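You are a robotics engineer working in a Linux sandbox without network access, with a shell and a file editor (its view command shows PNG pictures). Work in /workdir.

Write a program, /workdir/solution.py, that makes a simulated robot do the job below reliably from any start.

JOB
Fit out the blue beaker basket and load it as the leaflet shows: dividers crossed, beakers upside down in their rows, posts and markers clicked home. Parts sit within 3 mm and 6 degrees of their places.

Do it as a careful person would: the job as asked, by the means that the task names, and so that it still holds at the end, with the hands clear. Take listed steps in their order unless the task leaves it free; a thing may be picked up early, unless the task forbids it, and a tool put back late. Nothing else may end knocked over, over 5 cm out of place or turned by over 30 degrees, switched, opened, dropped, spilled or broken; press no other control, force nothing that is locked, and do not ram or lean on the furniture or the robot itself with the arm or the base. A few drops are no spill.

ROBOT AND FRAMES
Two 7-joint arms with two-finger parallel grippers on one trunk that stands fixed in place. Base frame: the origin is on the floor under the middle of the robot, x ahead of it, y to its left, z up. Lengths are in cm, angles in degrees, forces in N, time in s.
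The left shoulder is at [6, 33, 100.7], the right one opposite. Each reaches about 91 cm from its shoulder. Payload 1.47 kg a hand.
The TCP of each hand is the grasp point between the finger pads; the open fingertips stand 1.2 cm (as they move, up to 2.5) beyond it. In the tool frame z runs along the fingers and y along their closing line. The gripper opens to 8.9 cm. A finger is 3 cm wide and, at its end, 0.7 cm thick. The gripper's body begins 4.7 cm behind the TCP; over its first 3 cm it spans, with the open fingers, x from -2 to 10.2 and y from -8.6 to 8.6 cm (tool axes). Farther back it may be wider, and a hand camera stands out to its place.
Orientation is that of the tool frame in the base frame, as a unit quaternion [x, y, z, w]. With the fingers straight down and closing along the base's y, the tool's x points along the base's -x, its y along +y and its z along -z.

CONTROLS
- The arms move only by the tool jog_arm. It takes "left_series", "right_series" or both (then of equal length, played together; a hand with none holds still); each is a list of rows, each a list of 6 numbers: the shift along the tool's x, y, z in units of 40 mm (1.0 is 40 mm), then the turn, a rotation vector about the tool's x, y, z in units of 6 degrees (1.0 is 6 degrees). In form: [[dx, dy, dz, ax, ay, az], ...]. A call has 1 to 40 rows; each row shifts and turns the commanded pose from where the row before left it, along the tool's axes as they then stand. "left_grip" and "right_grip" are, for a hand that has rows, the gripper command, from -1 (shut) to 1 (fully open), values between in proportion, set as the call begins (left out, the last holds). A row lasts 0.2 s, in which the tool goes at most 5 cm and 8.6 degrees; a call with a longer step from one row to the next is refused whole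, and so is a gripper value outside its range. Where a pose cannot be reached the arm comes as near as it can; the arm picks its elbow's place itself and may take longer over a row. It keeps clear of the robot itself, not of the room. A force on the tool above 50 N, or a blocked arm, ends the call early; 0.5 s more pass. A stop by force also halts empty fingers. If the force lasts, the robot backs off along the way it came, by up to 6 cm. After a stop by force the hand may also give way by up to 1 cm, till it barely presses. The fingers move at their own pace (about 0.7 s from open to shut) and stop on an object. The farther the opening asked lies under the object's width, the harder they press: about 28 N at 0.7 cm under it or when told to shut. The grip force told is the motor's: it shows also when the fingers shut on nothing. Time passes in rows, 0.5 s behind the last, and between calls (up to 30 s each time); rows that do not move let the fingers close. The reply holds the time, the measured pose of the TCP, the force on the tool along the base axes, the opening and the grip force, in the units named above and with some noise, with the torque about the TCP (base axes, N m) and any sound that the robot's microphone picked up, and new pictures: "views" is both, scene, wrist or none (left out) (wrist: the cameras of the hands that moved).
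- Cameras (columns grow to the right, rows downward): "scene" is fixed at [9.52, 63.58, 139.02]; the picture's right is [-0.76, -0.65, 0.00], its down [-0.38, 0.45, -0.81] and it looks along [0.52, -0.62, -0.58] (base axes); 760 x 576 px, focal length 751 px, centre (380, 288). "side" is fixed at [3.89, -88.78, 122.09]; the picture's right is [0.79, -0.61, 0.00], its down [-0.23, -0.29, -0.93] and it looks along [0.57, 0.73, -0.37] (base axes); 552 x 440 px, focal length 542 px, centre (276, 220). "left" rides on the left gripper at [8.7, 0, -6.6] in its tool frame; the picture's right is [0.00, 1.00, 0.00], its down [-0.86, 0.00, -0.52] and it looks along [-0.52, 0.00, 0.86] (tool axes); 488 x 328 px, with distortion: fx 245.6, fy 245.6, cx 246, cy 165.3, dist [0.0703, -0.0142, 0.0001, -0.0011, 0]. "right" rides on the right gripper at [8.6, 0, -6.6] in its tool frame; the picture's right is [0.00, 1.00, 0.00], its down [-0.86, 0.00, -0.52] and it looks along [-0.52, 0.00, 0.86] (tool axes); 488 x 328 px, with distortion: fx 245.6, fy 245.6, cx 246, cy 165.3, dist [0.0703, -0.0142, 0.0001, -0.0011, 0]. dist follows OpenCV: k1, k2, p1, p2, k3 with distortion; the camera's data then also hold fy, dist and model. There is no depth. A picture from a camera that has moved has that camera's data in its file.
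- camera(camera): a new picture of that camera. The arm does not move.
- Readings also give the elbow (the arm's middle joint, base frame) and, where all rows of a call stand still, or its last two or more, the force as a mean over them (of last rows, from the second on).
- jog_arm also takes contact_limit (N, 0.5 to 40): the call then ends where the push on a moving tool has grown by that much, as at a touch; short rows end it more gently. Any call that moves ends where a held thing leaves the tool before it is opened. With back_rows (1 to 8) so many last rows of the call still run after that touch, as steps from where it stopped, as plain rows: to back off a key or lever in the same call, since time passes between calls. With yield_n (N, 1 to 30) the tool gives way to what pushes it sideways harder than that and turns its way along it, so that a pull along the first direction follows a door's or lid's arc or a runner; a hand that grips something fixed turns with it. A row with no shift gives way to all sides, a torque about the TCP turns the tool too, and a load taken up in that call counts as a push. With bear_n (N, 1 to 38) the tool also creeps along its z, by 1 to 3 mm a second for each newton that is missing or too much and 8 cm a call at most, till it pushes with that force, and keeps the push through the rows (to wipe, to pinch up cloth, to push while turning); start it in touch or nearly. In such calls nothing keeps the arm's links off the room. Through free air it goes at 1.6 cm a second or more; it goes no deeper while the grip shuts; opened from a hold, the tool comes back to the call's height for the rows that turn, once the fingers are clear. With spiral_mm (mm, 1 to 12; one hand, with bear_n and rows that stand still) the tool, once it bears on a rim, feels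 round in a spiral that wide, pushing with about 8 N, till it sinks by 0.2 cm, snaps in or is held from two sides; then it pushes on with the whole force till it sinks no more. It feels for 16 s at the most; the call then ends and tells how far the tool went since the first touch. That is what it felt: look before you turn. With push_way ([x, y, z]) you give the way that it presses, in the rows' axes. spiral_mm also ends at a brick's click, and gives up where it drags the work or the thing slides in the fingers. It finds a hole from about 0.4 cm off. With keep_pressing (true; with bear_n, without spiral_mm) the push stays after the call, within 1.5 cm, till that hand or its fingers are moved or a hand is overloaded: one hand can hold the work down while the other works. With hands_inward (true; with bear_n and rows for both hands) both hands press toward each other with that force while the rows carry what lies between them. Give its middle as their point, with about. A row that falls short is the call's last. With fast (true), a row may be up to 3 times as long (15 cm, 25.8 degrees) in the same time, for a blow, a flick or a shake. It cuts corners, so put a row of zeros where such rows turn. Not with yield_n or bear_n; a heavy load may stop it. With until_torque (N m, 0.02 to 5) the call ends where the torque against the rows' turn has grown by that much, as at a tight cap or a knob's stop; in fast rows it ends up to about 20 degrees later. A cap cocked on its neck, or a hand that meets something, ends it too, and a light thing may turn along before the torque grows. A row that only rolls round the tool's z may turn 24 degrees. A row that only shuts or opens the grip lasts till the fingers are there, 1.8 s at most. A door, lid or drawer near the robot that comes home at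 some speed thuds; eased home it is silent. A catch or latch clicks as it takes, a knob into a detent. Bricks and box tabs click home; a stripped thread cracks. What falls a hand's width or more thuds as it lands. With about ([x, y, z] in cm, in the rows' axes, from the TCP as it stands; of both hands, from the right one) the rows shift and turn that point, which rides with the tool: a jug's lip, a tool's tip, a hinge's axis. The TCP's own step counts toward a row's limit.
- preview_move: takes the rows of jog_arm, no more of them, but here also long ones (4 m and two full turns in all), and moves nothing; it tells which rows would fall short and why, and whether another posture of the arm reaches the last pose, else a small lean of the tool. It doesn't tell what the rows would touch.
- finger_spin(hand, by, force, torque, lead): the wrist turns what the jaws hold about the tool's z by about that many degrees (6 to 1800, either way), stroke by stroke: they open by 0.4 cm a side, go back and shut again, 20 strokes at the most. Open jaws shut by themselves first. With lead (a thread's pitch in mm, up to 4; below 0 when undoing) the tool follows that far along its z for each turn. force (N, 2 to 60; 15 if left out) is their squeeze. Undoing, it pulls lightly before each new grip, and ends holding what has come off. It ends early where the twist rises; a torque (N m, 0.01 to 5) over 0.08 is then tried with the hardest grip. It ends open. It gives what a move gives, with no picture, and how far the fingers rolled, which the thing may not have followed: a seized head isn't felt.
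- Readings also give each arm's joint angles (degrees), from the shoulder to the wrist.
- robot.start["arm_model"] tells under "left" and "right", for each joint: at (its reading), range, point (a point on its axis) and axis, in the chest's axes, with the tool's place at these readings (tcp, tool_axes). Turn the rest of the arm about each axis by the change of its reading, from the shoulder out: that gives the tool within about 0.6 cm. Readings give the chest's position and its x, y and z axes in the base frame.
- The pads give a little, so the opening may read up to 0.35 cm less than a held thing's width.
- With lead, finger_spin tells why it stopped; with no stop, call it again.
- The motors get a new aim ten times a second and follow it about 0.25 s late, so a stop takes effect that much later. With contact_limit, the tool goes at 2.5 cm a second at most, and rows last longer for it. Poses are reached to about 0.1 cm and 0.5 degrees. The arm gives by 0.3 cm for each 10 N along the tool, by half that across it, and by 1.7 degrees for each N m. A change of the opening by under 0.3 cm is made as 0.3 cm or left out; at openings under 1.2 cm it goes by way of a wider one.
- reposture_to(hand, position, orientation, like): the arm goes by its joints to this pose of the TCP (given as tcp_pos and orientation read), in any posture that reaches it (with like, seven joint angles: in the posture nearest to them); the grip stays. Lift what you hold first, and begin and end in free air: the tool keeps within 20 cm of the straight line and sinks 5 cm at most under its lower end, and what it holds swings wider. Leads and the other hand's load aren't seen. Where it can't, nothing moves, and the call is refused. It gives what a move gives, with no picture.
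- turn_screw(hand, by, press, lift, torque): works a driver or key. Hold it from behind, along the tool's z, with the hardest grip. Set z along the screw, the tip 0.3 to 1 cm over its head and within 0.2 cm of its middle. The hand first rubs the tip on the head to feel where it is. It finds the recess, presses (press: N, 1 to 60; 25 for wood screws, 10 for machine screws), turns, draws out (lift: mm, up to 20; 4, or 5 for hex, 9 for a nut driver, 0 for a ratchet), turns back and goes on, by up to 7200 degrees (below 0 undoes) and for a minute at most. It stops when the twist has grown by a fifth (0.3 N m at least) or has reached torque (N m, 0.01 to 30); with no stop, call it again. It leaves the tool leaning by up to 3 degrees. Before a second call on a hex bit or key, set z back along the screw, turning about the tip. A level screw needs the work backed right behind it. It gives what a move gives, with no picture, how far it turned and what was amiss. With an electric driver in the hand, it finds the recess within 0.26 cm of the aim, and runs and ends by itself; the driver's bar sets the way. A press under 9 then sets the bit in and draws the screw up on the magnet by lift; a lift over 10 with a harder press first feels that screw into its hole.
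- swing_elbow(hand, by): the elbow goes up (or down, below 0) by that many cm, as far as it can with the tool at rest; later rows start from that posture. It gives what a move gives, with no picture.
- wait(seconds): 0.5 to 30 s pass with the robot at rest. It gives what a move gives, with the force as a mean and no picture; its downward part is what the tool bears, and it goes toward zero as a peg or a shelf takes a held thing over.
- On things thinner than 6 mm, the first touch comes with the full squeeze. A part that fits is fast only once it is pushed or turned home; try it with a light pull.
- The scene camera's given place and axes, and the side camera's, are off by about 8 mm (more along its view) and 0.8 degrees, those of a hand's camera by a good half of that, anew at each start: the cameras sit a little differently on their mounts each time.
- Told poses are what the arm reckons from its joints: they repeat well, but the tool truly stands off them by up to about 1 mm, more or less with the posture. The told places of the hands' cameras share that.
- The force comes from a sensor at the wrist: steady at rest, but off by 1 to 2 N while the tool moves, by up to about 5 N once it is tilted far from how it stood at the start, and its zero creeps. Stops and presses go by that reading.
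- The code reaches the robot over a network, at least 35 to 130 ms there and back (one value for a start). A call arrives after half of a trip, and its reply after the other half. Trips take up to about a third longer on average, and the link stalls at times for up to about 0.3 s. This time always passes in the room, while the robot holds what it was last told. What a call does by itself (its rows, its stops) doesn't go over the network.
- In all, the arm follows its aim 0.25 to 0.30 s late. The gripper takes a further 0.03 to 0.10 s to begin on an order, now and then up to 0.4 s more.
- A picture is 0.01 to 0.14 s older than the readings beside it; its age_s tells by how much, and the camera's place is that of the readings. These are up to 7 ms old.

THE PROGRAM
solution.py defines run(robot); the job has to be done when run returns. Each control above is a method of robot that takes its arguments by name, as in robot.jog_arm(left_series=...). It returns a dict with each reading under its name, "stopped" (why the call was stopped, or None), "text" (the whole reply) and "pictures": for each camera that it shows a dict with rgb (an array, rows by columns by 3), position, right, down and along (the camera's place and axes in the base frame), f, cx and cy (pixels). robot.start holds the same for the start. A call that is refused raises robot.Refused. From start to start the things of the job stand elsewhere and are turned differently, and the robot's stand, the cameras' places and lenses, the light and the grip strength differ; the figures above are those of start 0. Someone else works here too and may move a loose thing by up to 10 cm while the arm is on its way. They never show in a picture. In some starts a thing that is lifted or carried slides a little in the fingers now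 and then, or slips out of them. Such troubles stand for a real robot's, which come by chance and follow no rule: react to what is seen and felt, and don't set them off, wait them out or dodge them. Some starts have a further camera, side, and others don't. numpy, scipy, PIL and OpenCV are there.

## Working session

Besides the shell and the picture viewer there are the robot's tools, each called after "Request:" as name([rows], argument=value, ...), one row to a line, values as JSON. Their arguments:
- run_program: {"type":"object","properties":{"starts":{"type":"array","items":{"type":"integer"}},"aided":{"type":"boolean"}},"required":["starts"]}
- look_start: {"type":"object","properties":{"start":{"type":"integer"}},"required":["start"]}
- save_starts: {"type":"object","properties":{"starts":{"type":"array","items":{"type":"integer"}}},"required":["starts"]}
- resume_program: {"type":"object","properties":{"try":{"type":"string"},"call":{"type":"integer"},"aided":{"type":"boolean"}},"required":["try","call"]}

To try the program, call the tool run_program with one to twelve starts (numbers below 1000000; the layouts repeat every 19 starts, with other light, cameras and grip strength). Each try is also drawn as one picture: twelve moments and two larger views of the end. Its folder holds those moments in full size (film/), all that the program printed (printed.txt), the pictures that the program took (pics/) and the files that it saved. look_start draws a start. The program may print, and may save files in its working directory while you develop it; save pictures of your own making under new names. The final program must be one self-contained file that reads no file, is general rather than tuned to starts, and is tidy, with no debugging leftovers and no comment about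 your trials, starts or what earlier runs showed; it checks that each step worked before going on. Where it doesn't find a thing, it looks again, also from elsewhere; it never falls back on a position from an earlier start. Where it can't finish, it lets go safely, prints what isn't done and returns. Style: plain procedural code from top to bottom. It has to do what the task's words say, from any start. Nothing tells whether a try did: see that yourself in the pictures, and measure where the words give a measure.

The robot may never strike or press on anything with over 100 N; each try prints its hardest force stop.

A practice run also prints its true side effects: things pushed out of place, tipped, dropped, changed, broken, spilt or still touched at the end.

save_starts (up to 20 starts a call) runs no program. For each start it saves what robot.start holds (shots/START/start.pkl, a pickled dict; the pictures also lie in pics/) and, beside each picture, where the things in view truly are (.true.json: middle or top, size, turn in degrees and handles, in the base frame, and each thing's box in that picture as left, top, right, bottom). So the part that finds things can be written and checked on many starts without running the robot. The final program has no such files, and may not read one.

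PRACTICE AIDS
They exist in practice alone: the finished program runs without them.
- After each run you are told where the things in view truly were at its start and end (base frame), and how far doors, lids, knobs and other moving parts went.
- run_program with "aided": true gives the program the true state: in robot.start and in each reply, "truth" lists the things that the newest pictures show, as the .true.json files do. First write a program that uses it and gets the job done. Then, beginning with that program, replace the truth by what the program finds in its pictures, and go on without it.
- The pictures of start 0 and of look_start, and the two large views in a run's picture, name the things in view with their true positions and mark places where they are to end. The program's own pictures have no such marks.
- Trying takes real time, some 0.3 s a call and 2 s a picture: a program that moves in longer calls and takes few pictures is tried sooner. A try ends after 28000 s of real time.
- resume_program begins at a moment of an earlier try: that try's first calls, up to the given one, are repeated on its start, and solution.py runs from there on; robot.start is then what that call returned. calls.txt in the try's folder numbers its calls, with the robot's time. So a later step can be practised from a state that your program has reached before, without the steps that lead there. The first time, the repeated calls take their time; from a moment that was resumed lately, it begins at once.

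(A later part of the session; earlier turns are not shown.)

```bash
cd /workdir && cat src/b_move.py src/c_see.py
```

```text
# ---------------------------------------------------------------- moving the arms

def note(job, reply):
    """Keep a reply's readings and whatever was heard, and let held things follow the hands."""
    job["readings"].update(reply)
    job["heard"] += " " + str(reply.get("heard", ""))
    for hand, thing in job["held"].items():
        if thing is not None:
            thing["pose"] = tool(job, hand) @ thing["in hand"]
    return reply


def tool(job, hand):
    pose = shift(*job["readings"][hand + "_tcp_pos"])
    pose[:3, :3] = Rotation.from_quat(job["readings"][hand + "_orientation"]).as_matrix()
    return pose


def opening(job, hand):
    return job["readings"][hand + "_width"]


def force(job, hand):
    return np.array(job["readings"][hand + "_ft_force"])


def rows_through(start, poses, step, angle):
    """Rows for jog_arm that lead straight from pose to pose."""
    rows = []
    for goal in poses:
        way = as_step(inverse(start) @ goal)
        count = max(1, int(np.ceil(max(np.linalg.norm(way[:3]) / step, np.linalg.norm(way[3:]) / angle))))
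        for k in range(count):
            along = Rotation.from_rotvec(-way[3:] * k / count, degrees=True).apply(way[:3] / count)
            rows.append(np.r_[along / 4, way[3:] / count / 6].tolist())
        start = goal
    return rows


def jog(job, hand, rows, **options):
    return note(job, job["robot"].jog_arm(**{hand + "_series": rows}, **options))


def glide(job, hand, poses, step=3.0, **options):
    """Lead the tool through some poses. Tells why it stopped short, or None."""
    rows = rows_through(job["aim"][hand], poses, step, 7.0)
    stopped = None
    while rows and not stopped:
        reply = jog(job, hand, rows[:40], **options)
        stopped = reply["stopped"] or ("fell short" if "short" in reply["text"] else None)
        rows = rows[40:]
    job["aim"][hand] = poses[-1]
    miss = as_step(inverse(poses[-1]) @ tool(job, hand))
    off_aim = np.linalg.norm(miss[:3]) > 0.3 or np.linalg.norm(miss[3:]) > 1.2
    if stopped or (off_aim and np.linalg.norm(force(job, hand)) < 4):
        job["aim"][hand] = tool(job, hand)
    return stopped


def set_fingers(job, hand, width):
    jog(job, hand, [[0.0] * 6], **{hand + "_grip": float(np.clip(2 * width / FULL_OPEN - 1, -1, 1))})
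    return opening(job, hand)


def in_reach(job, hand, poses):
    """Whether the arm, from its present posture, can follow a path."""
    rows = rows_through(job["aim"][hand], poses, 60.0, 60.0)
    try:
        return "fall short" not in job["robot"].preview_move(**{hand + "_series": rows})["text"]
    except job["robot"].Refused:
        return False


def arm_strain(job, hand, poses):
    """For each pose: how much the arm could still stretch, how far it is from being folded up, the wrist's
    bearing from the shoulder, and the hand's roll from the stop where its camera faces the shoulder."""
    poses = np.asarray(poses)
    axis = poses[:, :3, 2]
    arm = poses[:, :3, 3] - HAND_LENGTH * axis - job["shoulder"][hand]
    along = (arm * axis).sum(1)
    across = np.linalg.norm(arm - along[:, None] * axis, axis=1)
    span = np.hypot(across - WRIST_LINK, along)
    bearing = np.degrees(np.arctan2(arm[:, 1], arm[:, 0]))
    roll = (np.degrees(np.arctan2(-poses[:, 0, 1], poses[:, 1, 1])) - bearing) % 360
    return STRETCH - span, np.minimum(span - 15, np.hypot(arm[:, 0], arm[:, 1]) - 14), bearing, roll


def arm_cost(job, hand, poses):
    """A penalty for poses near the limits of the arm; infinite beyond them."""
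    stretch, fold, _, roll = arm_strain(job, hand, poses)
    to_stop = np.minimum(roll, 360 - roll)
    cost = (0.15 * np.maximum(3 - stretch, 0) ** 2 + 0.02 * np.maximum(8 - fold, 0) ** 2
            + 0.004 * np.maximum(25 - to_stop, 0) ** 2)
    return np.where((stretch < 0.3) | (fold < 0) | (to_stop < 7), np.inf, cost)


def present_roll(job, hand):
    wrist = job["readings"][hand + "_joint angles"][6]
    guess = 180 + wrist if hand == "left" else 180 - wrist
    roll = arm_strain(job, hand, [job["aim"][hand]])[3][0]
    return roll + 360 * round((guess - roll) / 360)


def route(job, hand, start, start_roll, goal, points, things, floor):
    """A way up, across and down that keeps the hand's points clear of the things, as little above `floor` as may be.
    The hand rolls the way round that its wrist allows. Gives the poses of the part across, or None."""
    _, _, bearing, roll = arm_strain(job, hand, [start, goal])
    spin = roll[1] - start_roll + bearing[1] - bearing[0]
    tilts = [turn("z", -heading(pose)) @ shift(*-pose[:3, 3]) @ pose for pose in (start, goal)]
    tilt = as_step(inverse(tilts[0]) @ tilts[1])
    count = int(max(np.linalg.norm(goal[:3, 3] - start[:3, 3]) / 2, abs(spin) / 8, np.linalg.norm(tilt) / 8)) + 2
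    shares = np.linspace(0, 1, count)
    turned = np.array([turn("z", heading(start) + t * spin) @ tilts[0] @ nudge(t * tilt) for t in shares])
    bow = np.minimum(1, 4 * np.minimum(shares, 1 - shares))
    for back, rise in sorted(itertools.product((0, 5, 10, 18), np.arange(0, 24, 1.5)), key=lambda o: o[0] + o[1]):
        ends = np.array([start[:3, 3], goal[:3, 3]])
        ends[:, 2] = np.maximum(ends[:, 2], floor + rise)
        turned[:, :3, 3] = ends[0] + shares[:, None] * (ends[1] - ends[0]) - np.outer(bow, (back, 0, 0))
        room = clearances(turned, points, things)
        wanted = np.minimum(1.3, np.minimum(room[0] + 4 * shares, room[-1] + 4 * (1 - shares)) - 0.05)
        at_ends = clearances([raised(turned[0], 1.5), raised(turned[-1], 1.5)], points, things)
        if (room >= wanted).all() and min(room[0], room[-1]) > 0.2 and (room[[0, -1]] > np.minimum(at_ends - 0.6, 1.2)).all():
            keep = np.unique(np.linspace(0, count - 1, 9 if back else min(9, 2 + int(abs(spin) / 25))).round())
            return [turned[int(k)].copy() for k in keep]
    return None


def load_points(job, hand):
    """The hand's points, with those of what it holds."""
    points = hand_skin(opening(job, hand))
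    thing = job["held"][hand]
    if thing is not None:
        points = np.r_[points, apply(thing["in hand"], skin(thing["shape"]))]
    return points


def obstacles(job):
    return without(job["things"], *job["held"].values())


def raise_elbow(job, hand):
    """Bring the elbow back over the line from shoulder to wrist, where the wrist has the most room."""
    elbow = np.array(job["readings"][hand + "_elbow"]) - job["shoulder"][hand]
    bearing = np.radians(arm_strain(job, hand, [job["aim"][hand]])[2][0])
    if abs(elbow[1] * np.cos(bearing) - elbow[0] * np.sin(bearing)) > 6:
        try:
            note(job, job["robot"].swing_elbow(hand=hand, by=20))
            job["aim"][hand] = tool(job, hand)
        except job["robot"].Refused:
            pass


def travel(job, hand, goal):
    """Take the hand to a pose by a clear way. Tells what went wrong, or None."""
    start, points = job["aim"][hand], load_points(job, hand)
    lowest = min(start[2, 3], goal[2, 3])
    hanging = max(pose[2, 3] - apply(pose, points)[:, 2].min() for pose in (start, goal))
    for floor in (max(lowest, job["level"] + TALLEST + hanging), lowest):
        across = route(job, hand, start, present_roll(job, hand), goal, points, obstacles(job), floor)
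        if across is not None and in_reach(job, hand, across + [goal]):
            break
    else:
        return "no clear way within reach"
    for leg in (across[:1], across[1:], [goal]):
        if not np.allclose(leg[-1], job["aim"][hand], atol=0.01):
            stopped = glide(job, hand, leg)
            if stopped:
                return stopped
    return None


def park_pose(job, hand, roll):
    side = 1 if hand == "left" else -1
    place = job["shoulder"][hand] + (27, 14 * side, 4)
    return shift(*place) @ pointing(np.degrees(np.arctan2(14 * side, 27)) + roll, 0)


def park(job, hand):
    """Draw the hand back to its own side, out of the other's way."""
    goal = park_pose(job, hand, float(np.clip(present_roll(job, hand), 35, 325)))
    if np.linalg.norm(goal[:3, 3] - tool(job, hand)[:3, 3]) > 3:
        travel(job, hand, goal)


def other(hand):
    return HANDS[1 - HANDS.index(hand)]


def unwind(job, hand, roll):
    """Park the hand and give the arm its plain posture, elbow up."""
    park(job, hand)
    goal = park_pose(job, hand, roll)
    like = [-27, -35, 0, 135, 0, 80, roll - 180 if hand == "left" else 180 - roll]
    try:
        note(job, job["robot"].reposture_to(hand=hand, position=goal[:3, 3].tolist(), like=like,
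                                            orientation=Rotation.from_matrix(goal[:3, :3]).as_quat().tolist()))
        job["aim"][hand] = tool(job, hand)
    except job["robot"].Refused:
        pass


def go_and_face(job, hand, point, distance, yaw, pitch=0.0):
    """Aim the hand's camera at a point from about that direction. Tells whether it got there."""
    poses, costs = [], []
    for d_yaw, d_pitch, scale in itertools.product(range(-60, 61, 15), range(-20, 31, 10), (1.0, 0.85, 1.2)):
        pose = pointing(yaw + d_yaw, pitch + d_pitch)
        camera = pose @ job["mount"][hand]
        sight = camera[:3, 2] - 0.08 * camera[:3, 1]
        poses.append(shift(*(np.asarray(point) - scale * distance * sight - camera[:3, 3])) @ pose)
        costs.append((d_yaw / 30) ** 2 + (d_pitch / 15) ** 2 + 4 * abs(scale - 1))
    costs = costs + arm_cost(job, hand, poses)
    order = [k for k in np.argsort(costs) if np.isfinite(costs[k])]
    points = load_points(job, hand)
    clear = (k for k in order if clearances([poses[k]], points, obstacles(job))[0] > 2.0)
    return any(travel(job, hand, poses[k]) is None for k in itertools.islice(clear, 8))



# ---------------------------------------------------------------- pictures

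# Pictures are balanced so that the table has this colour. A kind's colours are a box in the space of
# log(red / green), log(blue / green) and log(brightness).
TABLE_RGB = (150.0, 170.0, 155.0)
COLOURS = {
    "basket": ((-1.0, 0.25, 3.0), (-0.2, 0.9, 5.2)),
    "red beaker": ((0.42, -0.25, 3.3), (2.0, 0.15, 5.2)),
    "white beaker": ((-0.06, -0.12, 4.8), (0.12, 0.03, 6.0)),
    "steel beaker": ((-0.2, -0.12, 3.7), (0.3, 0.25, 5.5)),
    "white divider": ((-0.05, -0.45, 4.25), (0.14, 0.03, 6.0)),
    "yellow divider": ((0.07, -2.2, 3.8), (0.24, -0.55, 5.4)),
    "post": ((-0.1, -0.1, 3.0), (0.08, 0.1, 4.3)),
    "orange marker": ((0.33, -1.2, 3.8), (0.75, -0.33, 5.3)),
    "green marker": ((-1.3, -0.8, 3.6), (-0.38, -0.26, 5.1)),
    "table": ((-0.22, -0.16, 4.3), (-0.09, -0.03, 5.6)),
    "fingers": ((-0.15, -0.15, 2.3), (0.15, 0.15, 4.1)),
    "leaflet": ((-0.05, -0.2, 4.8), (0.15, 0.02, 6.0)),
}
FINEST = 13.0
SCENERY = ("table", "wall", "stand")


def told_pose(shot):
    pose = shift(*shot["position"])
    pose[:3, :3] = Rotation.from_matrix(np.array([shot["right"], shot["down"], shot["along"]]).T).as_matrix()
    return pose


def new_picture(job, camera, shot):
    picture = {"camera": camera, "raw": cv2.GaussianBlur(shot["rgb"].astype(np.float32), (0, 0), 0.6),
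               "focal": np.array([shot["f"], shot.get("fy", shot["f"])]), "centre": np.array([shot["cx"], shot["cy"]]),
               "dist": shot.get("dist", np.zeros(5)), "pose": told_pose(shot), "own": []}
    if camera in HANDS:
        picture["tool"] = tool(job, camera)
        picture["own"] = [new_thing("fingers", picture["tool"], finger_shape(opening(job, camera)))]
    develop(job, picture)
    return picture


def develop(job, picture):
    """Apply what is known of a picture's camera: its colour balance and its place on the hand."""
    picture["rgb"] = picture["raw"] * np.float32(job["balance"].get(picture["camera"], 1.0))
    if "tool" in picture:
        picture["pose"] = picture["tool"] @ job["mount"][picture["camera"]]


def snap(job, camera):
    reply = note(job, job["robot"].camera(camera=camera))
    return new_picture(job, camera, reply["pictures"][camera])


def flatten(points):
    """Points in a camera's frame, projected onto the plane at distance 1."""
    return points[..., :2] / np.where(points[..., 2:] > 1, points[..., 2:], 1e-3)


def colours(picture, flat, image="rgb"):
    """The colours at some projected points; NaN outside the picture."""
    k1, k2, p1, p2, k3 = picture["dist"]
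    x, y = np.clip(flat.reshape(-1, 2), -1.3, 1.3).T
    r = x * x + y * y
    swell = 1 + r * (k1 + r * (k2 + r * k3))
    bent = np.c_[x * swell + 2 * p1 * x * y + p2 * (r + 2 * x * x), y * swell + p1 * (r + 2 * y * y) + 2 * p2 * x * y]
    pixels = np.zeros((len(x) // 1000 + 1, 1000, 2), np.float32)
    pixels.reshape(-1, 2)[:len(x)] = bent * picture["focal"] + picture["centre"]
    found = cv2.remap(picture[image], pixels, None, cv2.INTER_LINEAR, borderValue=(np.nan,) * 3)
    return found.reshape(-1, 3)[:len(x)].reshape(flat.shape[:-1] + (3,))


def colours_at(picture, points, image="rgb"):
    return colours(picture, flatten(apply(inverse(picture["pose"]), points)), image)


def tint(rgb):
    red, green, blue = np.moveaxis(np.log(rgb + 10), -1, 0)
    return np.stack([red - green, blue - green, np.log(rgb.mean(-1) + 10)], -1)


def likeness(kind, rgb):
    """From 0 to 1, how well some colours suit a kind of thing."""
    low, high = COLOURS[kind]
    tints = tint(rgb)
    excess = np.maximum(np.maximum(low - tints, tints - high), 0) / (0.07, 0.07, 0.2)
    return np.nan_to_num(1 / (1 + (excess ** 2).sum(-1)))


def contrast(first, second):
    """From 0 to 1, how clearly two colours differ; a change of hue counts for more than a shadow."""
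    step = (((tint(first) - tint(second)) * (2.0, 2.0, 1.0)) ** 2).sum(-1)
    return np.nan_to_num(step / (step + 0.04))


def hidden(points, picture, things, owners=None):
    """Which points are covered by the camera's own fingers or by things. A solid doesn't cover what it owns."""
    covered = np.zeros(len(points), bool)
    eye = picture["pose"][:3, 3]
    for thing in things + picture["own"]:
        if thing["kind"] in SCENERY:
            continue
        margin = 0.15 if any(thing is own for own in picture["own"]) else 0.08
        to_local = inverse(thing["pose"])
        local, local_eye = apply(to_local, points), apply(to_local, eye)
        sight = unit(local - local_eye)
        for part in thing["shape"]:
            to_centre = (part["low"] + part["high"]) / 2 - local_eye
            radius = np.linalg.norm(part["high"] - part["low"]) / 2 + margin
            near = ~covered & (to_centre @ to_centre - (sight @ to_centre) ** 2 < radius ** 2)
            near = np.flatnonzero(near if owners is None else near & (owners != id(part)))
            if len(near):
                at_point = local[near] @ part["planes"][:, :3].T + part["planes"][:, 3] - margin
                at_eye = part["planes"][:, :3] @ local_eye + part["planes"][:, 3] - margin
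                crossing = at_point / (at_point - at_eye + 1e-12)
                enters = np.where(at_point > 0, np.where(at_eye > 0, np.inf, crossing), 0).max(1)
                leaves = np.where((at_point <= 0) & (at_eye > 0), crossing, 1).min(1)
                covered[near] = enters < leaves
    return covered


def silhouettes(edges, eyes):
    """Which edge samples lie on a solid's outline from which eye, and the outward normal there."""
    point, _, first, second = np.moveaxis(edges, 1, 0)
    facing_first = eyes @ first.T - (point * first).sum(1)
    facing_second = eyes @ second.T - (point * second).sum(1)
    eye, sample = np.nonzero(facing_first * facing_second < 0)
    outward = (np.abs(facing_second[eye, sample, None]) * first[sample]
               + np.abs(facing_first[eye, sample, None]) * second[sample])
    return eye, sample, unit(outward)


def outline(thing, picture, things):
    """The visible samples of a thing's outline: points, tangents and outward normals, in the base frame."""
    edges = np.concatenate([part["edges"] for part in thing["shape"]])
    owners = np.concatenate([np.full(len(part["edges"]), id(part)) for part in thing["shape"]])
    _, sample, outward = silhouettes(edges, apply(inverse(thing["pose"]), picture["pose"][:3, 3])[None])
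    points = apply(thing["pose"], edges[sample, 0])
    seen = np.isfinite(colours_at(picture, points)[:, 0])
    seen[seen] = ~hidden(points[seen], picture, without(things, thing))
    seen[seen] = ~hidden(points[seen], {**picture, "own": []}, [thing], owners[sample][seen])
    axes = thing["pose"][:3, :3].T
    return points[seen], edges[sample[seen], 1] @ axes, outward[seen] @ axes


def measure(thing, picture, things, reach):
    """Find the edge near each sample of a thing's outline. Gives the samples' points, their outward normals scaled
    to pixels per cm, how many pixels outward the edge lies, and how good an edge it is. Near things are read
    in coarser pixels, FINEST to a cm."""
    points, tangents, outward = outline(thing, picture, things)
    local = apply(inverse(picture["pose"]), points)
    flat, focal = flatten(local), np.minimum(picture["focal"][0], FINEST * local[:, 2])
    normal = (outward @ picture["pose"][:3, :3])[:, :2]
    scale = focal / (local[:, 2] * np.linalg.norm(normal, axis=1))
    along = flatten(local + 0.1 * tangents @ picture["pose"][:3, :3]) - flat
    steps = np.arange(-reach - 2, reach + 2.1, 0.5)
    line = flat[:, None] + (unit(normal) / focal[:, None])[:, None] * steps[:, None]
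    profile = np.mean([colours(picture, line + k * along[:, None]) for k in (-1, 0, 1)], 0)
    slope = np.nan_to_num(np.linalg.norm(profile[:, 4:] - profile[:, :-4], axis=2))
    before, peak, after = slope[:, 1:-3], slope[:, 2:-2], slope[:, 3:-1]
    inner, outer = profile[:, :-8], profile[:, 8:]
    good = (peak > before) * (peak >= after) * likeness(thing["kind"], inner) * contrast(inner, outer) * peak / (peak + 5)
    offsets = steps[4:-4] + 0.25 * (after - before) / np.maximum(2 * peak - before - after, 1e-6)
    best = np.arange(len(points)), (good / (1 + (steps[4:-4] / reach) ** 2 * 3)).argmax(1)
    return points, outward * scale[:, None], np.clip(offsets[best], -reach, reach), good[best]


def solve(rows, offsets, weights, spread, drift, width):
    """A robust least-squares step for some parameters, each held to its first value by its spread."""
    free = spread > 0
    rows, stiffness = rows[:, free], 1 / spread[free] ** 2
    step = np.zeros(free.sum())
    for _ in range(6):
        trust = weights / (1 + ((offsets - rows @ step) / width) ** 2) ** 2
        step = np.linalg.solve((rows.T * trust) @ rows + np.diag(stiffness),
                               (rows.T * trust) @ offsets - stiffness * drift[free])
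    whole = np.zeros(len(spread))
    whole[free] = step
    return whole


def leverage(frame, points, normals):
    """How the outline's offsets change with a shift and a turn (in degrees) along a frame's axes."""
    normals = normals @ frame[:3, :3]
    return np.c_[normals, np.radians(np.cross(apply(inverse(frame), points), normals))]


def fit(thing, pictures, things, spread, reaches=(5, 3, 2, 2), frame=None):
    """Move a thing until its outline lies on the pictures' edges. `spread` tells how far it may be expected to shift
    and turn along the axes of `frame` (the base's axes at its middle, if left out). Gives the quality of the match."""
    frame = shift(*apply(thing["pose"], middle(thing))) if frame is None else frame
    first, drift = thing["pose"], np.zeros(6)
    for reach in reaches:
        points, normals, offsets, good = map(np.concatenate, zip(*[measure(thing, p, things, reach) for p in pictures]))
        drift += solve(leverage(frame, points, normals), offsets, good, np.array(spread, float), drift, 0.45 * reach)
        thing["pose"] = frame @ nudge(drift) @ inverse(frame) @ first
    return quality(thing, pictures, things)


def quality(thing, pictures, things):
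    """The share of a thing's visible outline that lies on a good edge."""
    _, _, offsets, good = map(np.concatenate, zip(*[measure(thing, p, things, 2) for p in pictures]))
    return float((np.minimum(good / 0.5, 1) / (1 + (offsets / 1.2) ** 4)).sum() / (len(good) + 8))


def evidence(thing, poses, pictures, things, probe):
    """For each of many poses, how well the pictures show the thing there: its colour `probe` cm inside
    the outline, and another colour as far outside."""
    edges = np.concatenate([part["edges"] for part in thing["shape"]])
    edges = edges[np.random.default_rng(0).permutation(len(edges))[:300]]
    total, views = np.zeros(len(poses)), np.zeros(len(poses))
    centres = poses[:, :3, :3] @ middle(thing) + poses[:, :3, 3]
    for picture in pictures:
        seen = np.isfinite(colours_at(picture, centres)[:, 0])
        seen[seen] = ~hidden(centres[seen], picture, things)
        seen = np.flatnonzero(seen)
        for chunk in np.array_split(seen, len(seen) // 3000 + 1) if len(seen) else ():
            local = inverse(picture["pose"]) @ poses[chunk]
            eye, sample, outward = silhouettes(edges, -np.einsum("nij,ni->nj", local[:, :3, :3], local[:, :3, 3]))
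            sparse = sample < len(edges) * 40 * len(chunk) / len(sample)
            eye, sample, outward = eye[sparse], sample[sparse], outward[sparse]
            inner, outer = (colours(picture, flatten(np.einsum("nij,nj->ni", local[eye, :3, :3], edges[sample, 0] + k * outward)
                                                     + local[eye, :3, 3])) for k in (-probe, probe))
            value = likeness(thing["kind"], inner) * contrast(inner, outer)
            shown = np.bincount(eye, np.isfinite(inner[:, 0]), len(chunk)) / np.maximum(np.bincount(eye, None, len(chunk)), 1)
            total[chunk] += np.bincount(eye, value, len(chunk)) / np.maximum(np.bincount(eye, None, len(chunk)), 1)
            views[chunk] += shown
    return total / (views + 0.5)


def around(pose, half, step, turns=(0,), rises=(0,)):
    """Poses on a level grid about a pose, each turned about the vertical and raised in several ways."""
    line = np.arange(-round(half / step), round(half / step) + 1) * step
    shifts = np.array(list(itertools.product(line, line, rises)))
    poses = np.tile([turn("z", angle) @ pose for angle in turns], (len(shifts), 1, 1, 1))
    poses[:, :, :3, 3] = (pose[:3, 3] + shifts)[:, None]
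    return poses.reshape(-1, 4, 4)


def peaks(poses, scores, apart, count):
    """The best few of some poses, no two of them closer than `apart`."""
    scores, found = scores.copy(), []
    while len(found) < count and len(scores) and scores.max() > 0:
        found.append(poses[scores.argmax()])
        scores[np.linalg.norm(poses[:, :3, 3] - found[-1][:3, 3], axis=1) < apart] = 0
    return found


def best_pose(thing, poses, pictures, things, probe):
    return poses[evidence(thing, poses, pictures, things, probe).argmax()]
```

```bash
cd /workdir && cat src/d_find.py src/e_plan.py src/f_look.py
```

```text
# ---------------------------------------------------------------- finding things

# How high above the table the parts wait, on their rack, tray or holder.
REST = {"divider": 0.6, "beaker": 0.4, "post": 0.6, "marker": 0.2}
VOXEL = 0.6
BASKET_BLOCK = new_thing("basket", None, [box((-WALL_OUT, WALL_OUT), (-WALL_OUT, WALL_OUT), (0, WALL_TOP))])


def rough_basket(pictures):
    """Where the basket stands, to about a centimetre, anywhere in front of the robot."""
    pose = best_pose(BASKET_BLOCK, around(shift(55, 0, 74), 30, 2.0, range(-20, 21, 10), (-3, 0, 3)), pictures, [], 1.5)
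    return best_pose(BASKET_BLOCK, around(pose, 3, 0.75, range(-9, 10, 3), range(-3, 4)), pictures, [], 0.9)


def basket_in(picture, guess):
    """The basket's pose as one picture alone shows it, and the quality of that match."""
    poses = around(guess, 3.0, 0.25, range(-4, 5, 2), (-1.5, -1, -0.5, 0, 0.5, 1, 1.5))
    scores = evidence(new_thing("basket", guess), poses, [picture], [], 0.2)
    tries = [new_thing("basket", pose) for pose in [guess] + peaks(poses, scores, 0.9, 6)]
    marks = [fit(basket, [picture], [], (1, 1, 1, 1, 1, 2), (4, 3, 2, 2)) for basket in tries]
    return tries[np.argmax(marks)]["pose"], max(marks)


def balance_colours(job, basket, pictures):
    """Scale each camera's colours so that the table in front of the basket has its usual colour."""
    strip = apply(basket, list(itertools.product((-19, -18, -17, -16), (-11, -10, -4, -2, 0, 2, 4, 10, 11), (0,))))
    for camera in {picture["camera"] for picture in pictures}:
        seen = np.concatenate([colours_at(p, strip, "raw") for p in pictures if p["camera"] == camera])
        if np.isfinite(seen[:, 0]).sum() > 8:
            job["balance"][camera] = TABLE_RGB / np.nanmedian(seen, 0)


def seat_camera(job, hand, pictures):
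    """Find where a hand's camera sits by the open fingertips, which show at the same place in all its pictures."""
    pad = opening(job, hand) / 2
    tips = new_thing("fingers", np.eye(4), [box((-1.4, 1.5), (side * pad, side * (pad + thick)), zs, 0.15) for side in (-1, 1)
                                            for thick, zs in ((0.76, (-0.6, 0.98)), (0.88, (-2.2, -0.6)))])
    views = [{**picture, "pose": job["mount"][hand], "own": []} for picture in pictures]
    tips["pose"] = best_pose(tips, around(np.eye(4), 1.4, 0.2, (0,), np.arange(-1.8, 1.9, 0.2)), views, [], 0.2)
    match = fit(tips, views, [], (1, 1, 1, 0, 0, 0), (6, 3, 2, 2))
    job["mount"][hand] = inverse(tips["pose"]) @ job["mount"][hand]
    return match


def calibrate(job, sightings):
    """From the basket as it appears in pictures from several sides, find its true pose, and how each hand
    camera is turned about the fingertips. Also tells the worst mismatch, in standard errors."""
    first = shift(*sightings[0][1][:3, 3]) @ turn("z", heading(sightings[0][1]))

    def mismatch(x):
        basket = first @ nudge(np.r_[x[:3], 0, 0, x[3]])
        errors = [x[4:] / np.tile((0.03, 0.02, 0.03, 0.4, 0.4, 0.4), 2)]
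        for picture, seen in sightings:
            step = nudge(x[4:].reshape(2, 6)[HANDS.index(picture["camera"])])
            corrected = picture["tool"] @ step @ inverse(picture["tool"]) @ seen
            errors.append(as_step(inverse(basket) @ corrected) / (0.06, 0.06, 0.06, 0.12, 0.12, 0.1))
        return np.concatenate(errors)

    x = least_squares(mismatch, np.zeros(16), loss="soft_l1", f_scale=2.0).x
    for hand, step in zip(HANDS, x[4:].reshape(2, 6)):
        job["mount"][hand] = nudge(step) @ job["mount"][hand]
    return first @ nudge(np.r_[x[:3], 0, 0, x[3]]), np.abs(mismatch(x)[12:]).max()


def find_scenery(basket, pictures):
    """The table, the wall behind it and the leaflet, each looked for where it belongs beside the basket."""
    level = shift(*basket["pose"][:3, 3])
    table = new_thing("table", level @ shift(-22, 44, 0))
    fit(table, pictures, [basket], (3, 3, 0, 0, 0, 2), (20, 12, 6, 3, 2))
    page = new_thing("leaflet", table["pose"] @ shift(25, -59.5, 0), LEAFLET_PAGE)
    page["pose"] = best_pose(page, around(page["pose"], 8, 1.0, (-6, -3, 0, 3, 6)), pictures, [], 0.9)
    fit(page, pictures, [basket], (2, 2, 0, 0, 0, 2), (8, 5, 3, 2))
    return [table, new_thing("wall", table["pose"]), new_thing("leaflet", page["pose"])]


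def on_table(job, step, rise):
    """Upright poses all over the table, at some height above it."""
    centre = job["table"]["pose"] @ shift(TABLE_DEPTH / 2, -TABLE_LENGTH / 2, rise)
    poses = around(centre, TABLE_LENGTH / 2, step)
    return poses[np.abs(apply(inverse(centre), poses[:, :3, 3])[:, 0]) < TABLE_DEPTH / 2]


def search(job, kind, pictures, count):
    """Look all over the table for things of a kind that stand upright and aren't known yet, and add the best
    of them, up to `count`, to the known things."""
    step, turning = (0.8, 5.0) if kind in DIVIDERS else (1.0, 0.0) if kind in BEAKERS else (0.5, 0.0)
    model = new_thing(kind, None, standing_shape(kind))
    poses = on_table(job, step, REST[family(kind)])
    solids = [thing for thing in job["things"] if thing["kind"] not in SCENERY]
    high = poses[:, :3, 3] + (0, 0, 0.8 * HEIGHT[kind])
    suits = np.array([likeness(kind, colours_at(picture, high)) for picture in pictures])
    poses = poses[(suits.max(0) > 0.7) & (gaps(poses[:, :3, 3] + (0, 0, 0.8), solids) > (2.0 if turning else 0.5))]
    if turning:
        poses = (poses[:, None] @ [turn("z", angle) for angle in np.arange(0, 180, turning)]).reshape(-1, 4, 4)
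        for reach in (-10, 10):
            high = (poses @ (reach, 0, 0.8 * HEIGHT[kind], 1))[:, :3]
            poses = poses[np.max([likeness(kind, colours_at(picture, high)) for picture in pictures], 0) > 0.7]
    scores = evidence(model, poses, pictures, job["things"], 0.75 * step)
    tries = []
    for pose in peaks(poses, scores, 2.0, 2 * count + 4):
        near = around(pose, step, step / 3, np.unique((-0.4 * turning, 0, 0.4 * turning)))
        thing = {**model, "pose": best_pose(model, near, pictures, job["things"], 0.3)}
        match = fit(thing, pictures, job["things"], (1, 1, 0.3 if kind in MARKERS else 0.01, 0, 0, turning))
        tries.append((match, body_likeness(thing, pictures, job["things"]), thing))
    found = []
    for match, body, thing in sorted(tries, key=lambda t: -t[0] * t[1]):
        inside = apply(thing["pose"], skin(thing["shape"]) * (0.9, 0.5, 0.8) + (0, 0, 0.8))
        free = gaps(inside, solids + found).min() > (1.0 if turning else 0.0)
        if len(found) < count and free and match * body > 0.3:
            found.append(thing)
            job["things"].append(thing)
    return found


def body_likeness(thing, pictures, things):
    """How much of a thing's visible surface has its colour."""
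    points = apply(thing["pose"], body_points(thing, 200))
    others = without(things, thing)
    seen = np.concatenate([colours_at(picture, points[~hidden(points, picture, others)]) for picture in pictures])
    seen = seen[np.isfinite(seen[:, 0])]
    return float(likeness(thing["kind"], seen).sum() / (len(seen) + 5))


def colour_volume(job, kind, pictures):
    """A grid of points over the table, and for each how well the pictures that show it agree on the kind's colour;
    below 0 where the space is taken."""
    axes = np.arange(-1.5, TABLE_DEPTH + 2, VOXEL), np.arange(-TABLE_LENGTH - 1.5, 2, VOXEL), np.arange(-0.9, 13, VOXEL)
    grid = apply(job["table"]["pose"], np.stack(np.meshgrid(*axes, indexing="ij"), -1))
    points = grid.reshape(-1, 3)
    suits = np.array([likeness(kind, colours_at(picture, points)) for picture in pictures])
    likely = np.flatnonzero((suits > 0.6).sum(0) > 1)
    shown = np.array([(row[likely] > 0) & ~hidden(points[likely], picture, job["things"]) for row, picture in zip(suits, pictures)])
    votes = np.zeros(len(points))
    votes[likely] = (((suits[:, likely] * shown).sum(0) + 0.3) / (shown.sum(0) + 1)) ** 2
    votes[gaps(points, job["things"], 0.1) < -0.35] = -1
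    return grid, votes.reshape(grid.shape[:-1])


def jostle(poses, centre, count, distance, angle, chance):
    """Some poses, and for each several more that are shifted and turned a little about the thing's middle."""
    steps = nudge(chance.normal(size=(count * len(poses), 6)) * np.r_[[distance] * 3, angle])
    return np.r_[poses, np.repeat(poses, count, 0) @ shift(*centre) @ steps @ shift(*-centre)]


def best_of_each_spot(poses, centre, scores, each, count):
    """The best poses, but only a few of those that put the thing's middle at about the same spot."""
    order = np.argsort(-scores)
    spots = np.unique(np.round(apply_each(poses[order], centre[None])[:, 0] / 2.5), axis=0, return_inverse=True)[1].ravel()
    by_spot = np.argsort(spots, kind="stable")
    rank = np.empty(len(spots), int)
    rank[by_spot] = np.arange(len(spots)) - np.searchsorted(spots[by_spot], spots[by_spot])
    return poses[order[rank < each][:count]]


def search_fallen(job, kind, pictures):
    """Look for a part that may lie anywhere and in any way: first where its colour fills enough space, then where its
    outline shows. Gives the best candidates, each with a mark."""
    model, chance = new_thing(kind, None), np.random.default_rng(len(job["heard"]))
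    body, centre = body_points(model, 40), middle(model)
    angles = np.array((12.0, 3.0, 3.0) if kind in DIVIDERS else (9.0, 9.0, 0.0))
    grid, votes = colour_volume(job, kind, pictures)
    to_grid = np.diag([1 / VOXEL] * 3 + [1]) @ shift(*-apply(inverse(job["table"]["pose"]), grid[0, 0, 0])) @ inverse(job["table"]["pose"])

    def filling(poses):
        cells = np.clip(np.round(apply_each(to_grid @ poses, body)).astype(int), 0, np.array(votes.shape) - 1)
        return votes[cells[..., 0], cells[..., 1], cells[..., 2]].mean(1)

    weights = np.maximum(votes, 1e-3).ravel() ** 3
    poses = np.tile(np.eye(4), (60000, 1, 1))
    poses[:, :3, :3] = Rotation.random(len(poses), chance).as_matrix()
    poses[:, :3, 3] = (chance.choice(grid.reshape(-1, 3), len(poses), p=weights / weights.sum())
                       - np.einsum("nij,nj->ni", poses[:, :3, :3], chance.choice(body, len(poses))))
    for size in (2.0, 1.3, 0.8):
        poses = jostle(best_of_each_spot(poses, centre, filling(poses), 30, 3000), centre, 10, 0.5 * size, angles * size, chance)
    poses = best_of_each_spot(poses, centre, filling(poses), 80, 4000)
    for probe, each, count in ((0.6, 12, 150), (0.45, 8, 80), (0.3, 6, 50), (0.25, 4, 0)):
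        scores = evidence(model, poses, pictures, job["things"], probe) * np.clip(filling(poses) + 0.3, 0, 0.8)
        poses = best_of_each_spot(poses, centre, scores, each, count or 8)
        poses = jostle(poses, centre, 12, 0.7 * probe, angles * probe * 1.5, chance) if count else poses
    tries = []
    for pose, flip in itertools.product(poses, (np.eye(4), upside_down(kind))):
        thing = new_thing(kind, pose @ flip)
        match = fit(thing, pictures, job["things"], np.r_[1, 1, 1, angles], (6, 4, 3, 2, 2), thing["pose"] @ shift(*centre))
        if gaps(apply(thing["pose"], body), job["things"]).min() > -0.5:
            tries.append((match * body_likeness(thing, pictures, job["things"]), thing))
    return sorted(tries, key=lambda pair: -pair[0])


def upside_down(kind):
    return shift(z=HEIGHT[kind]) @ turn("x", 180)


# ---------------------------------------------------------------- planning grips

# For each family: how far below the top the fingers take it, how far their tips reach beyond that point, its width
# there, how wide the fingers open for it, and how high above its place it is held for a last look.
GRIPS = {"divider": {"depth": 1.2, "beyond": 1.1, "width": 0.3, "open": 2.2, "hover": 7.0},
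         "beaker": {"depth": 0.9, "beyond": 0.9, "width": 4.85, "open": 6.4, "hover": 11.0},
         "post": {"depth": 1.2, "beyond": 1.1, "width": 1.85, "open": 3.1, "hover": 4.0},
         "marker": {"depth": 0.8, "beyond": 0.7, "width": 1.95, "open": 3.2, "hover": 4.0}}
# What a part stands on while it waits: a piece of the rack, of the tray or of the post holder.
STANDS = {"divider": [box((-10, 10), (-1.8, 1.8), (-0.6, 1.7))], "beaker": [box((-4.3, 4.3), (-4.0, 4.0), (-0.4, 0.9))],
          "post": [box((-3, 3), (-2.1, 2.1), (-0.6, 0)), revolved([(1.1, 0), (1.1, 1.8)], sides=8)]}
APPROACH = 5.0


def places():
    """What goes where in the basket's frame, in the leaflet's order."""
    wanted = [("white divider", shift(x, 0, FLOOR) @ turn("z", 90)) for x in (GROOVE, -GROOVE)]
    wanted += [("yellow divider", shift(0, y, FLOOR)) for y in (-GROOVE, GROOVE)]
    wanted += [(kind, shift(x, y, FLOOR)) for kind, x in zip(BEAKERS, (CELL, 0, -CELL)) for y in (-CELL, 0, CELL)]
    wanted += [("post", shift(x, y, POST_FOOT)) for x in (SOCKET, -SOCKET) for y in (-SOCKET, SOCKET)]
    wanted += [(kind, shift(STUD_X, y, TAB_TOP)) for kind, y in zip(MARKERS, (-STUD_Y, STUD_Y))]
    return [{"kind": kind, "pose": pose, "thing": None} for kind, pose in wanted]


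@functools.cache
def grips(kind):
    """The ways to take a thing by its top, the plainest first: a cost, and the tool's pose in the thing's frame."""
    style = GRIPS[family(kind)]
    asides = {"divider": (0, -2.0), "marker": (0, -0.35, -0.7, 0.35, 0.7), "post": (0, -0.5, 0.5)}.get(family(kind), (0,))
    deepers = {"marker": (0, -0.35), "beaker": (0.5, 0)}.get(family(kind), (0,))
    found = []
    for pitch, aside, deeper in itertools.product(range(-55, 61, 5), asides, deepers):
        pose = (shift(aside, 0, HEIGHT[kind] - style["depth"] - deeper) @ pointing(0, pitch)
                @ shift(z=style["beyond"] - fingertips(style["width"])))
        if clearances([pose], PALM_SKIN, [new_thing(kind, np.eye(4))])[0] > 0.6:
            found.append(((pitch / 28) ** 2 + abs(aside) * 0.7 + 1.2 * (deepers[0] - deeper), pose))
    return sorted(found, key=lambda grip: grip[0])


def stances(job, hand, kind, pose, grip, things, rise):
    """The ways to turn the hand about a thing at a pose so that it can come down onto it and go up again.
    Gives the thing's pose turned to suit each, their costs, and the wrist's roll in each."""
    poses = pose @ np.array([turn("z", yaw) for yaw in range(0, 360, 180 if kind in DIVIDERS else 10)])
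    tools = poses @ grip
    costs = np.maximum(arm_cost(job, hand, tools), arm_cost(job, hand, raised(tools, rise)))
    points, room = hand_skin(GRIPS[family(kind)]["open"]), np.full(len(tools), 9.0)
    for some, height in [(points[::9], 0)] + [(points, height) for height in (0, 1.5, 3.5, 6, 9)]:
        left = np.isfinite(costs) & (room > 0.25)
        if left.any() and height < rise + 2:
            room[left] = np.minimum(room[left], clearances(raised(tools[left], height), some, things))
    costs = costs + np.where(room > 0.25, 1.5 * np.maximum(1.5 - room, 0) ** 2, np.inf)
    usable = np.isfinite(costs)
    return poses[usable], costs[usable], arm_strain(job, hand, tools)[3][usable]


def plan_move(job, choices, goal, things, hands=HANDS):
    """The best way for one hand to take one of some things and set it down at a goal pose, or None."""
    best, kind = {"cost": np.inf}, choices[0]["kind"]
    hover = GRIPS[family(kind)]["hover"]
    for (grip_cost, grip), hand in itertools.product(grips(kind), hands):
        if grip_cost + 0.2 > best["cost"]:
            break
        at_goal = things if len(choices) > 1 else without(things, choices[0])
        ends, end_costs, end_rolls = stances(job, hand, kind, goal, grip, at_goal, hover)
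        for thing in choices if len(ends) and grip_cost + end_costs.min() < best["cost"] else ():
            starts, start_costs, rolls = stances(job, hand, kind, thing["pose"], grip, without(things, thing), max(hover, APPROACH))
            costs = (grip_cost + (start_costs + np.abs(rolls - present_roll(job, hand)) / 900)[:, None]
                     + end_costs + np.abs(rolls[:, None] - end_rolls) / 400)
            if costs.size and costs.min() < best["cost"]:
                first, last = np.unravel_index(costs.argmin(), costs.shape)
                best = {"cost": costs.min(), "hand": hand, "thing": thing, "grip": grip,
                        "start": inverse(thing["pose"]) @ starts[first], "end": inverse(goal) @ ends[last]}
    return best if np.isfinite(best["cost"]) else None


# ---------------------------------------------------------------- looking about

# Views of a hand's camera: the point that it faces, told from the basket's middle, its distance, yaw and pitch.
BASKET_VIEWS = {"right": ((0, 0, 36, -25, -10), (0, 0, 28, -15, 15), (0, 0, 33, -130, -5)),
                "left": ((0, 0, 36, 0, -10), (0, 0, 28, 10, 15), (0, 0, 33, 110, -5))}
TABLE_VIEWS = {"left": ((-2, 28, 40, 95, -10), (-8, 24, 40, 25, -10), (8, 24, 36, 25, 0)),
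               "right": ((-4, -33, 36, -100, -5), (-5, -34, 36, -35, 0))}
OVERVIEWS = {"right": ((0, 0, 38, -25, -10), (0, 0, 36, -130, -5)), "left": ((0, 0, 38, 10, -10), (0, 0, 36, 110, -5))}


def look_about(job, views, swing=0):
    """Take pictures from some views, keeping above anything that may stand on the table."""
    pictures = []
    blanket = new_thing("stand", shift(z=job["level"]), [box((0, 150), (-150, 150), (0, TALLEST))])
    job["things"].append(blanket)
    for hand in views:
        park(job, other(hand))
        for x, y, distance, yaw, pitch in views[hand]:
            if go_and_face(job, hand, job["centre"] + (x, y, 0), distance, yaw + swing, pitch):
                pictures.append(snap(job, hand))
    job["things"] = without(job["things"], blanket)
    return pictures


def measure_basket(job, pictures, guess):
    """Calibrate the hand cameras on the basket. Gives its pose, or None if the pictures don't agree on one."""
    balance_colours(job, guess, pictures)
    for picture in pictures:
        develop(job, picture)
    for hand in HANDS:
        own = [picture for picture in pictures if picture["camera"] == hand]
        if len(own) < 2:
            return None
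        seat_camera(job, hand, own)
    sightings = []
    for picture in pictures:
        develop(job, picture)
        basket = new_thing("basket", guess)
        match = fit(basket, [picture], [], (1, 1, 1, 1, 1, 2), (6, 4, 3, 2, 2)) if sightings else 0
        pose, match = (basket["pose"], match) if match > 0.75 else basket_in(picture, guess)
        if match > 0.7:
            sightings.append((picture, pose))
            guess = pose
    if len(sightings) < 5:
        return None
    pose, mismatch = calibrate(job, sightings)
    for picture in pictures:
        develop(job, picture)
    return pose if mismatch < 8 else None


def survey(job):
    """Find the basket, the scenery and the parts. Tells whether the basket was found."""
    pictures = [new_picture(job, camera, shot) for camera, shot in job["robot"].start["pictures"].items()]
    for attempt in range(4):
        guess = rough_basket(pictures)
        job["centre"], job["level"] = guess[:3, 3], guess[2, 3]
        table = shift(*job["centre"]) @ shift(-24, 44, 0)
        job["things"] = [new_thing("wall", table), new_thing("leaflet", table @ shift(25, -57, 0))]
        if attempt == 0:
            unwind(job, "left", 50)
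            unwind(job, "right", 300)
        pictures = look_about(job, BASKET_VIEWS, 15 * attempt)
        pose = measure_basket(job, pictures, guess)
        if pose is not None:
            job["basket"] = new_thing("basket", pose)
            job["centre"], job["level"] = pose[:3, 3].copy(), pose[2, 3]
            pictures += look_about(job, TABLE_VIEWS)
            job["things"] = [job["basket"]] + find_scenery(job["basket"], pictures)
            find_parts(job, pictures)
            return True
        pictures = pictures[-2:] + [snap(job, "scene")]
    return False


def loose(job, kind=None):
    """The known parts that are neither in the basket nor in a hand."""
    fitted = [place["thing"] for place in job["places"]]
    return [thing for thing in without(obstacles(job), *fitted) if thing["kind"] in HEIGHT and kind in (None, thing["kind"])]


def find_parts(job, pictures):
    """Search some pictures for the parts that are still wanted and not known."""
    for kind in BEAKERS + ("post",) + DIVIDERS[::-1] + MARKERS:
        wanted = sum(place["kind"] == kind and place["thing"] is None for place in job["places"]) - len(loose(job, kind))
        for thing in search(job, kind, pictures, wanted) if wanted > 0 else ():
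            if family(kind) in STANDS:
                job["things"].append(new_thing("stand", thing["pose"], STANDS[family(kind)]))


def set_basket(job, pose):
    """The basket has a new pose, and so has all that is in it."""
    move = pose @ inverse(job["basket"]["pose"])
    for thing in [job["basket"]] + [place["thing"] for place in job["places"] if place["thing"] is not None]:
        thing["pose"] = move @ thing["pose"]


def follow_basket(job, pictures):
    """Bring the basket's pose up to date from some pictures. Tells whether they show it about where it was."""
    others = without(job["things"], job["basket"])
    basket = dict(job["basket"])
    match = fit(basket, pictures, others, (0.5, 0.5, 0, 0, 0, 1), (6, 4, 2, 2))
    rim = quality(new_thing("basket", basket["pose"], basket["shape"][GRID_BARS:]), pictures, others)
    if match < 0.45 or rim < 0.35:
        return False
    set_basket(job, basket["pose"])
    return True


def find_basket_again(job, pictures):
    """Look for the basket within a hand's length of where it was. Tells whether it was found."""
    if not follow_basket(job, pictures):
        pose = best_pose(BASKET_BLOCK, around(job["basket"]["pose"], 14, 1.0, range(-40, 41, 5)), pictures, [], 0.9)
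        model = new_thing("basket", pose)
        poses = around(pose, 2.5, 0.25, range(-4, 5, 2))
        tries = [new_thing("basket", pose) for pose in peaks(poses, evidence(model, poses, pictures, [], 0.2), 0.9, 6)]
        marks = [fit(basket, pictures, [], (1, 1, 0, 0, 0, 2), (4, 3, 2, 2)) for basket in tries]
        if marks:
            set_basket(job, tries[np.argmax(marks)]["pose"])
    return follow_basket(job, pictures)


def look_again(job, swing=0):
    """Things aren't where they were: forget the loose parts, and find them and the basket anew."""
    job["things"] = without(job["things"], *loose(job))
    pictures = look_about(job, OVERVIEWS, swing)
    find_basket_again(job, pictures)
    find_parts(job, pictures + look_about(job, TABLE_VIEWS, swing))
```

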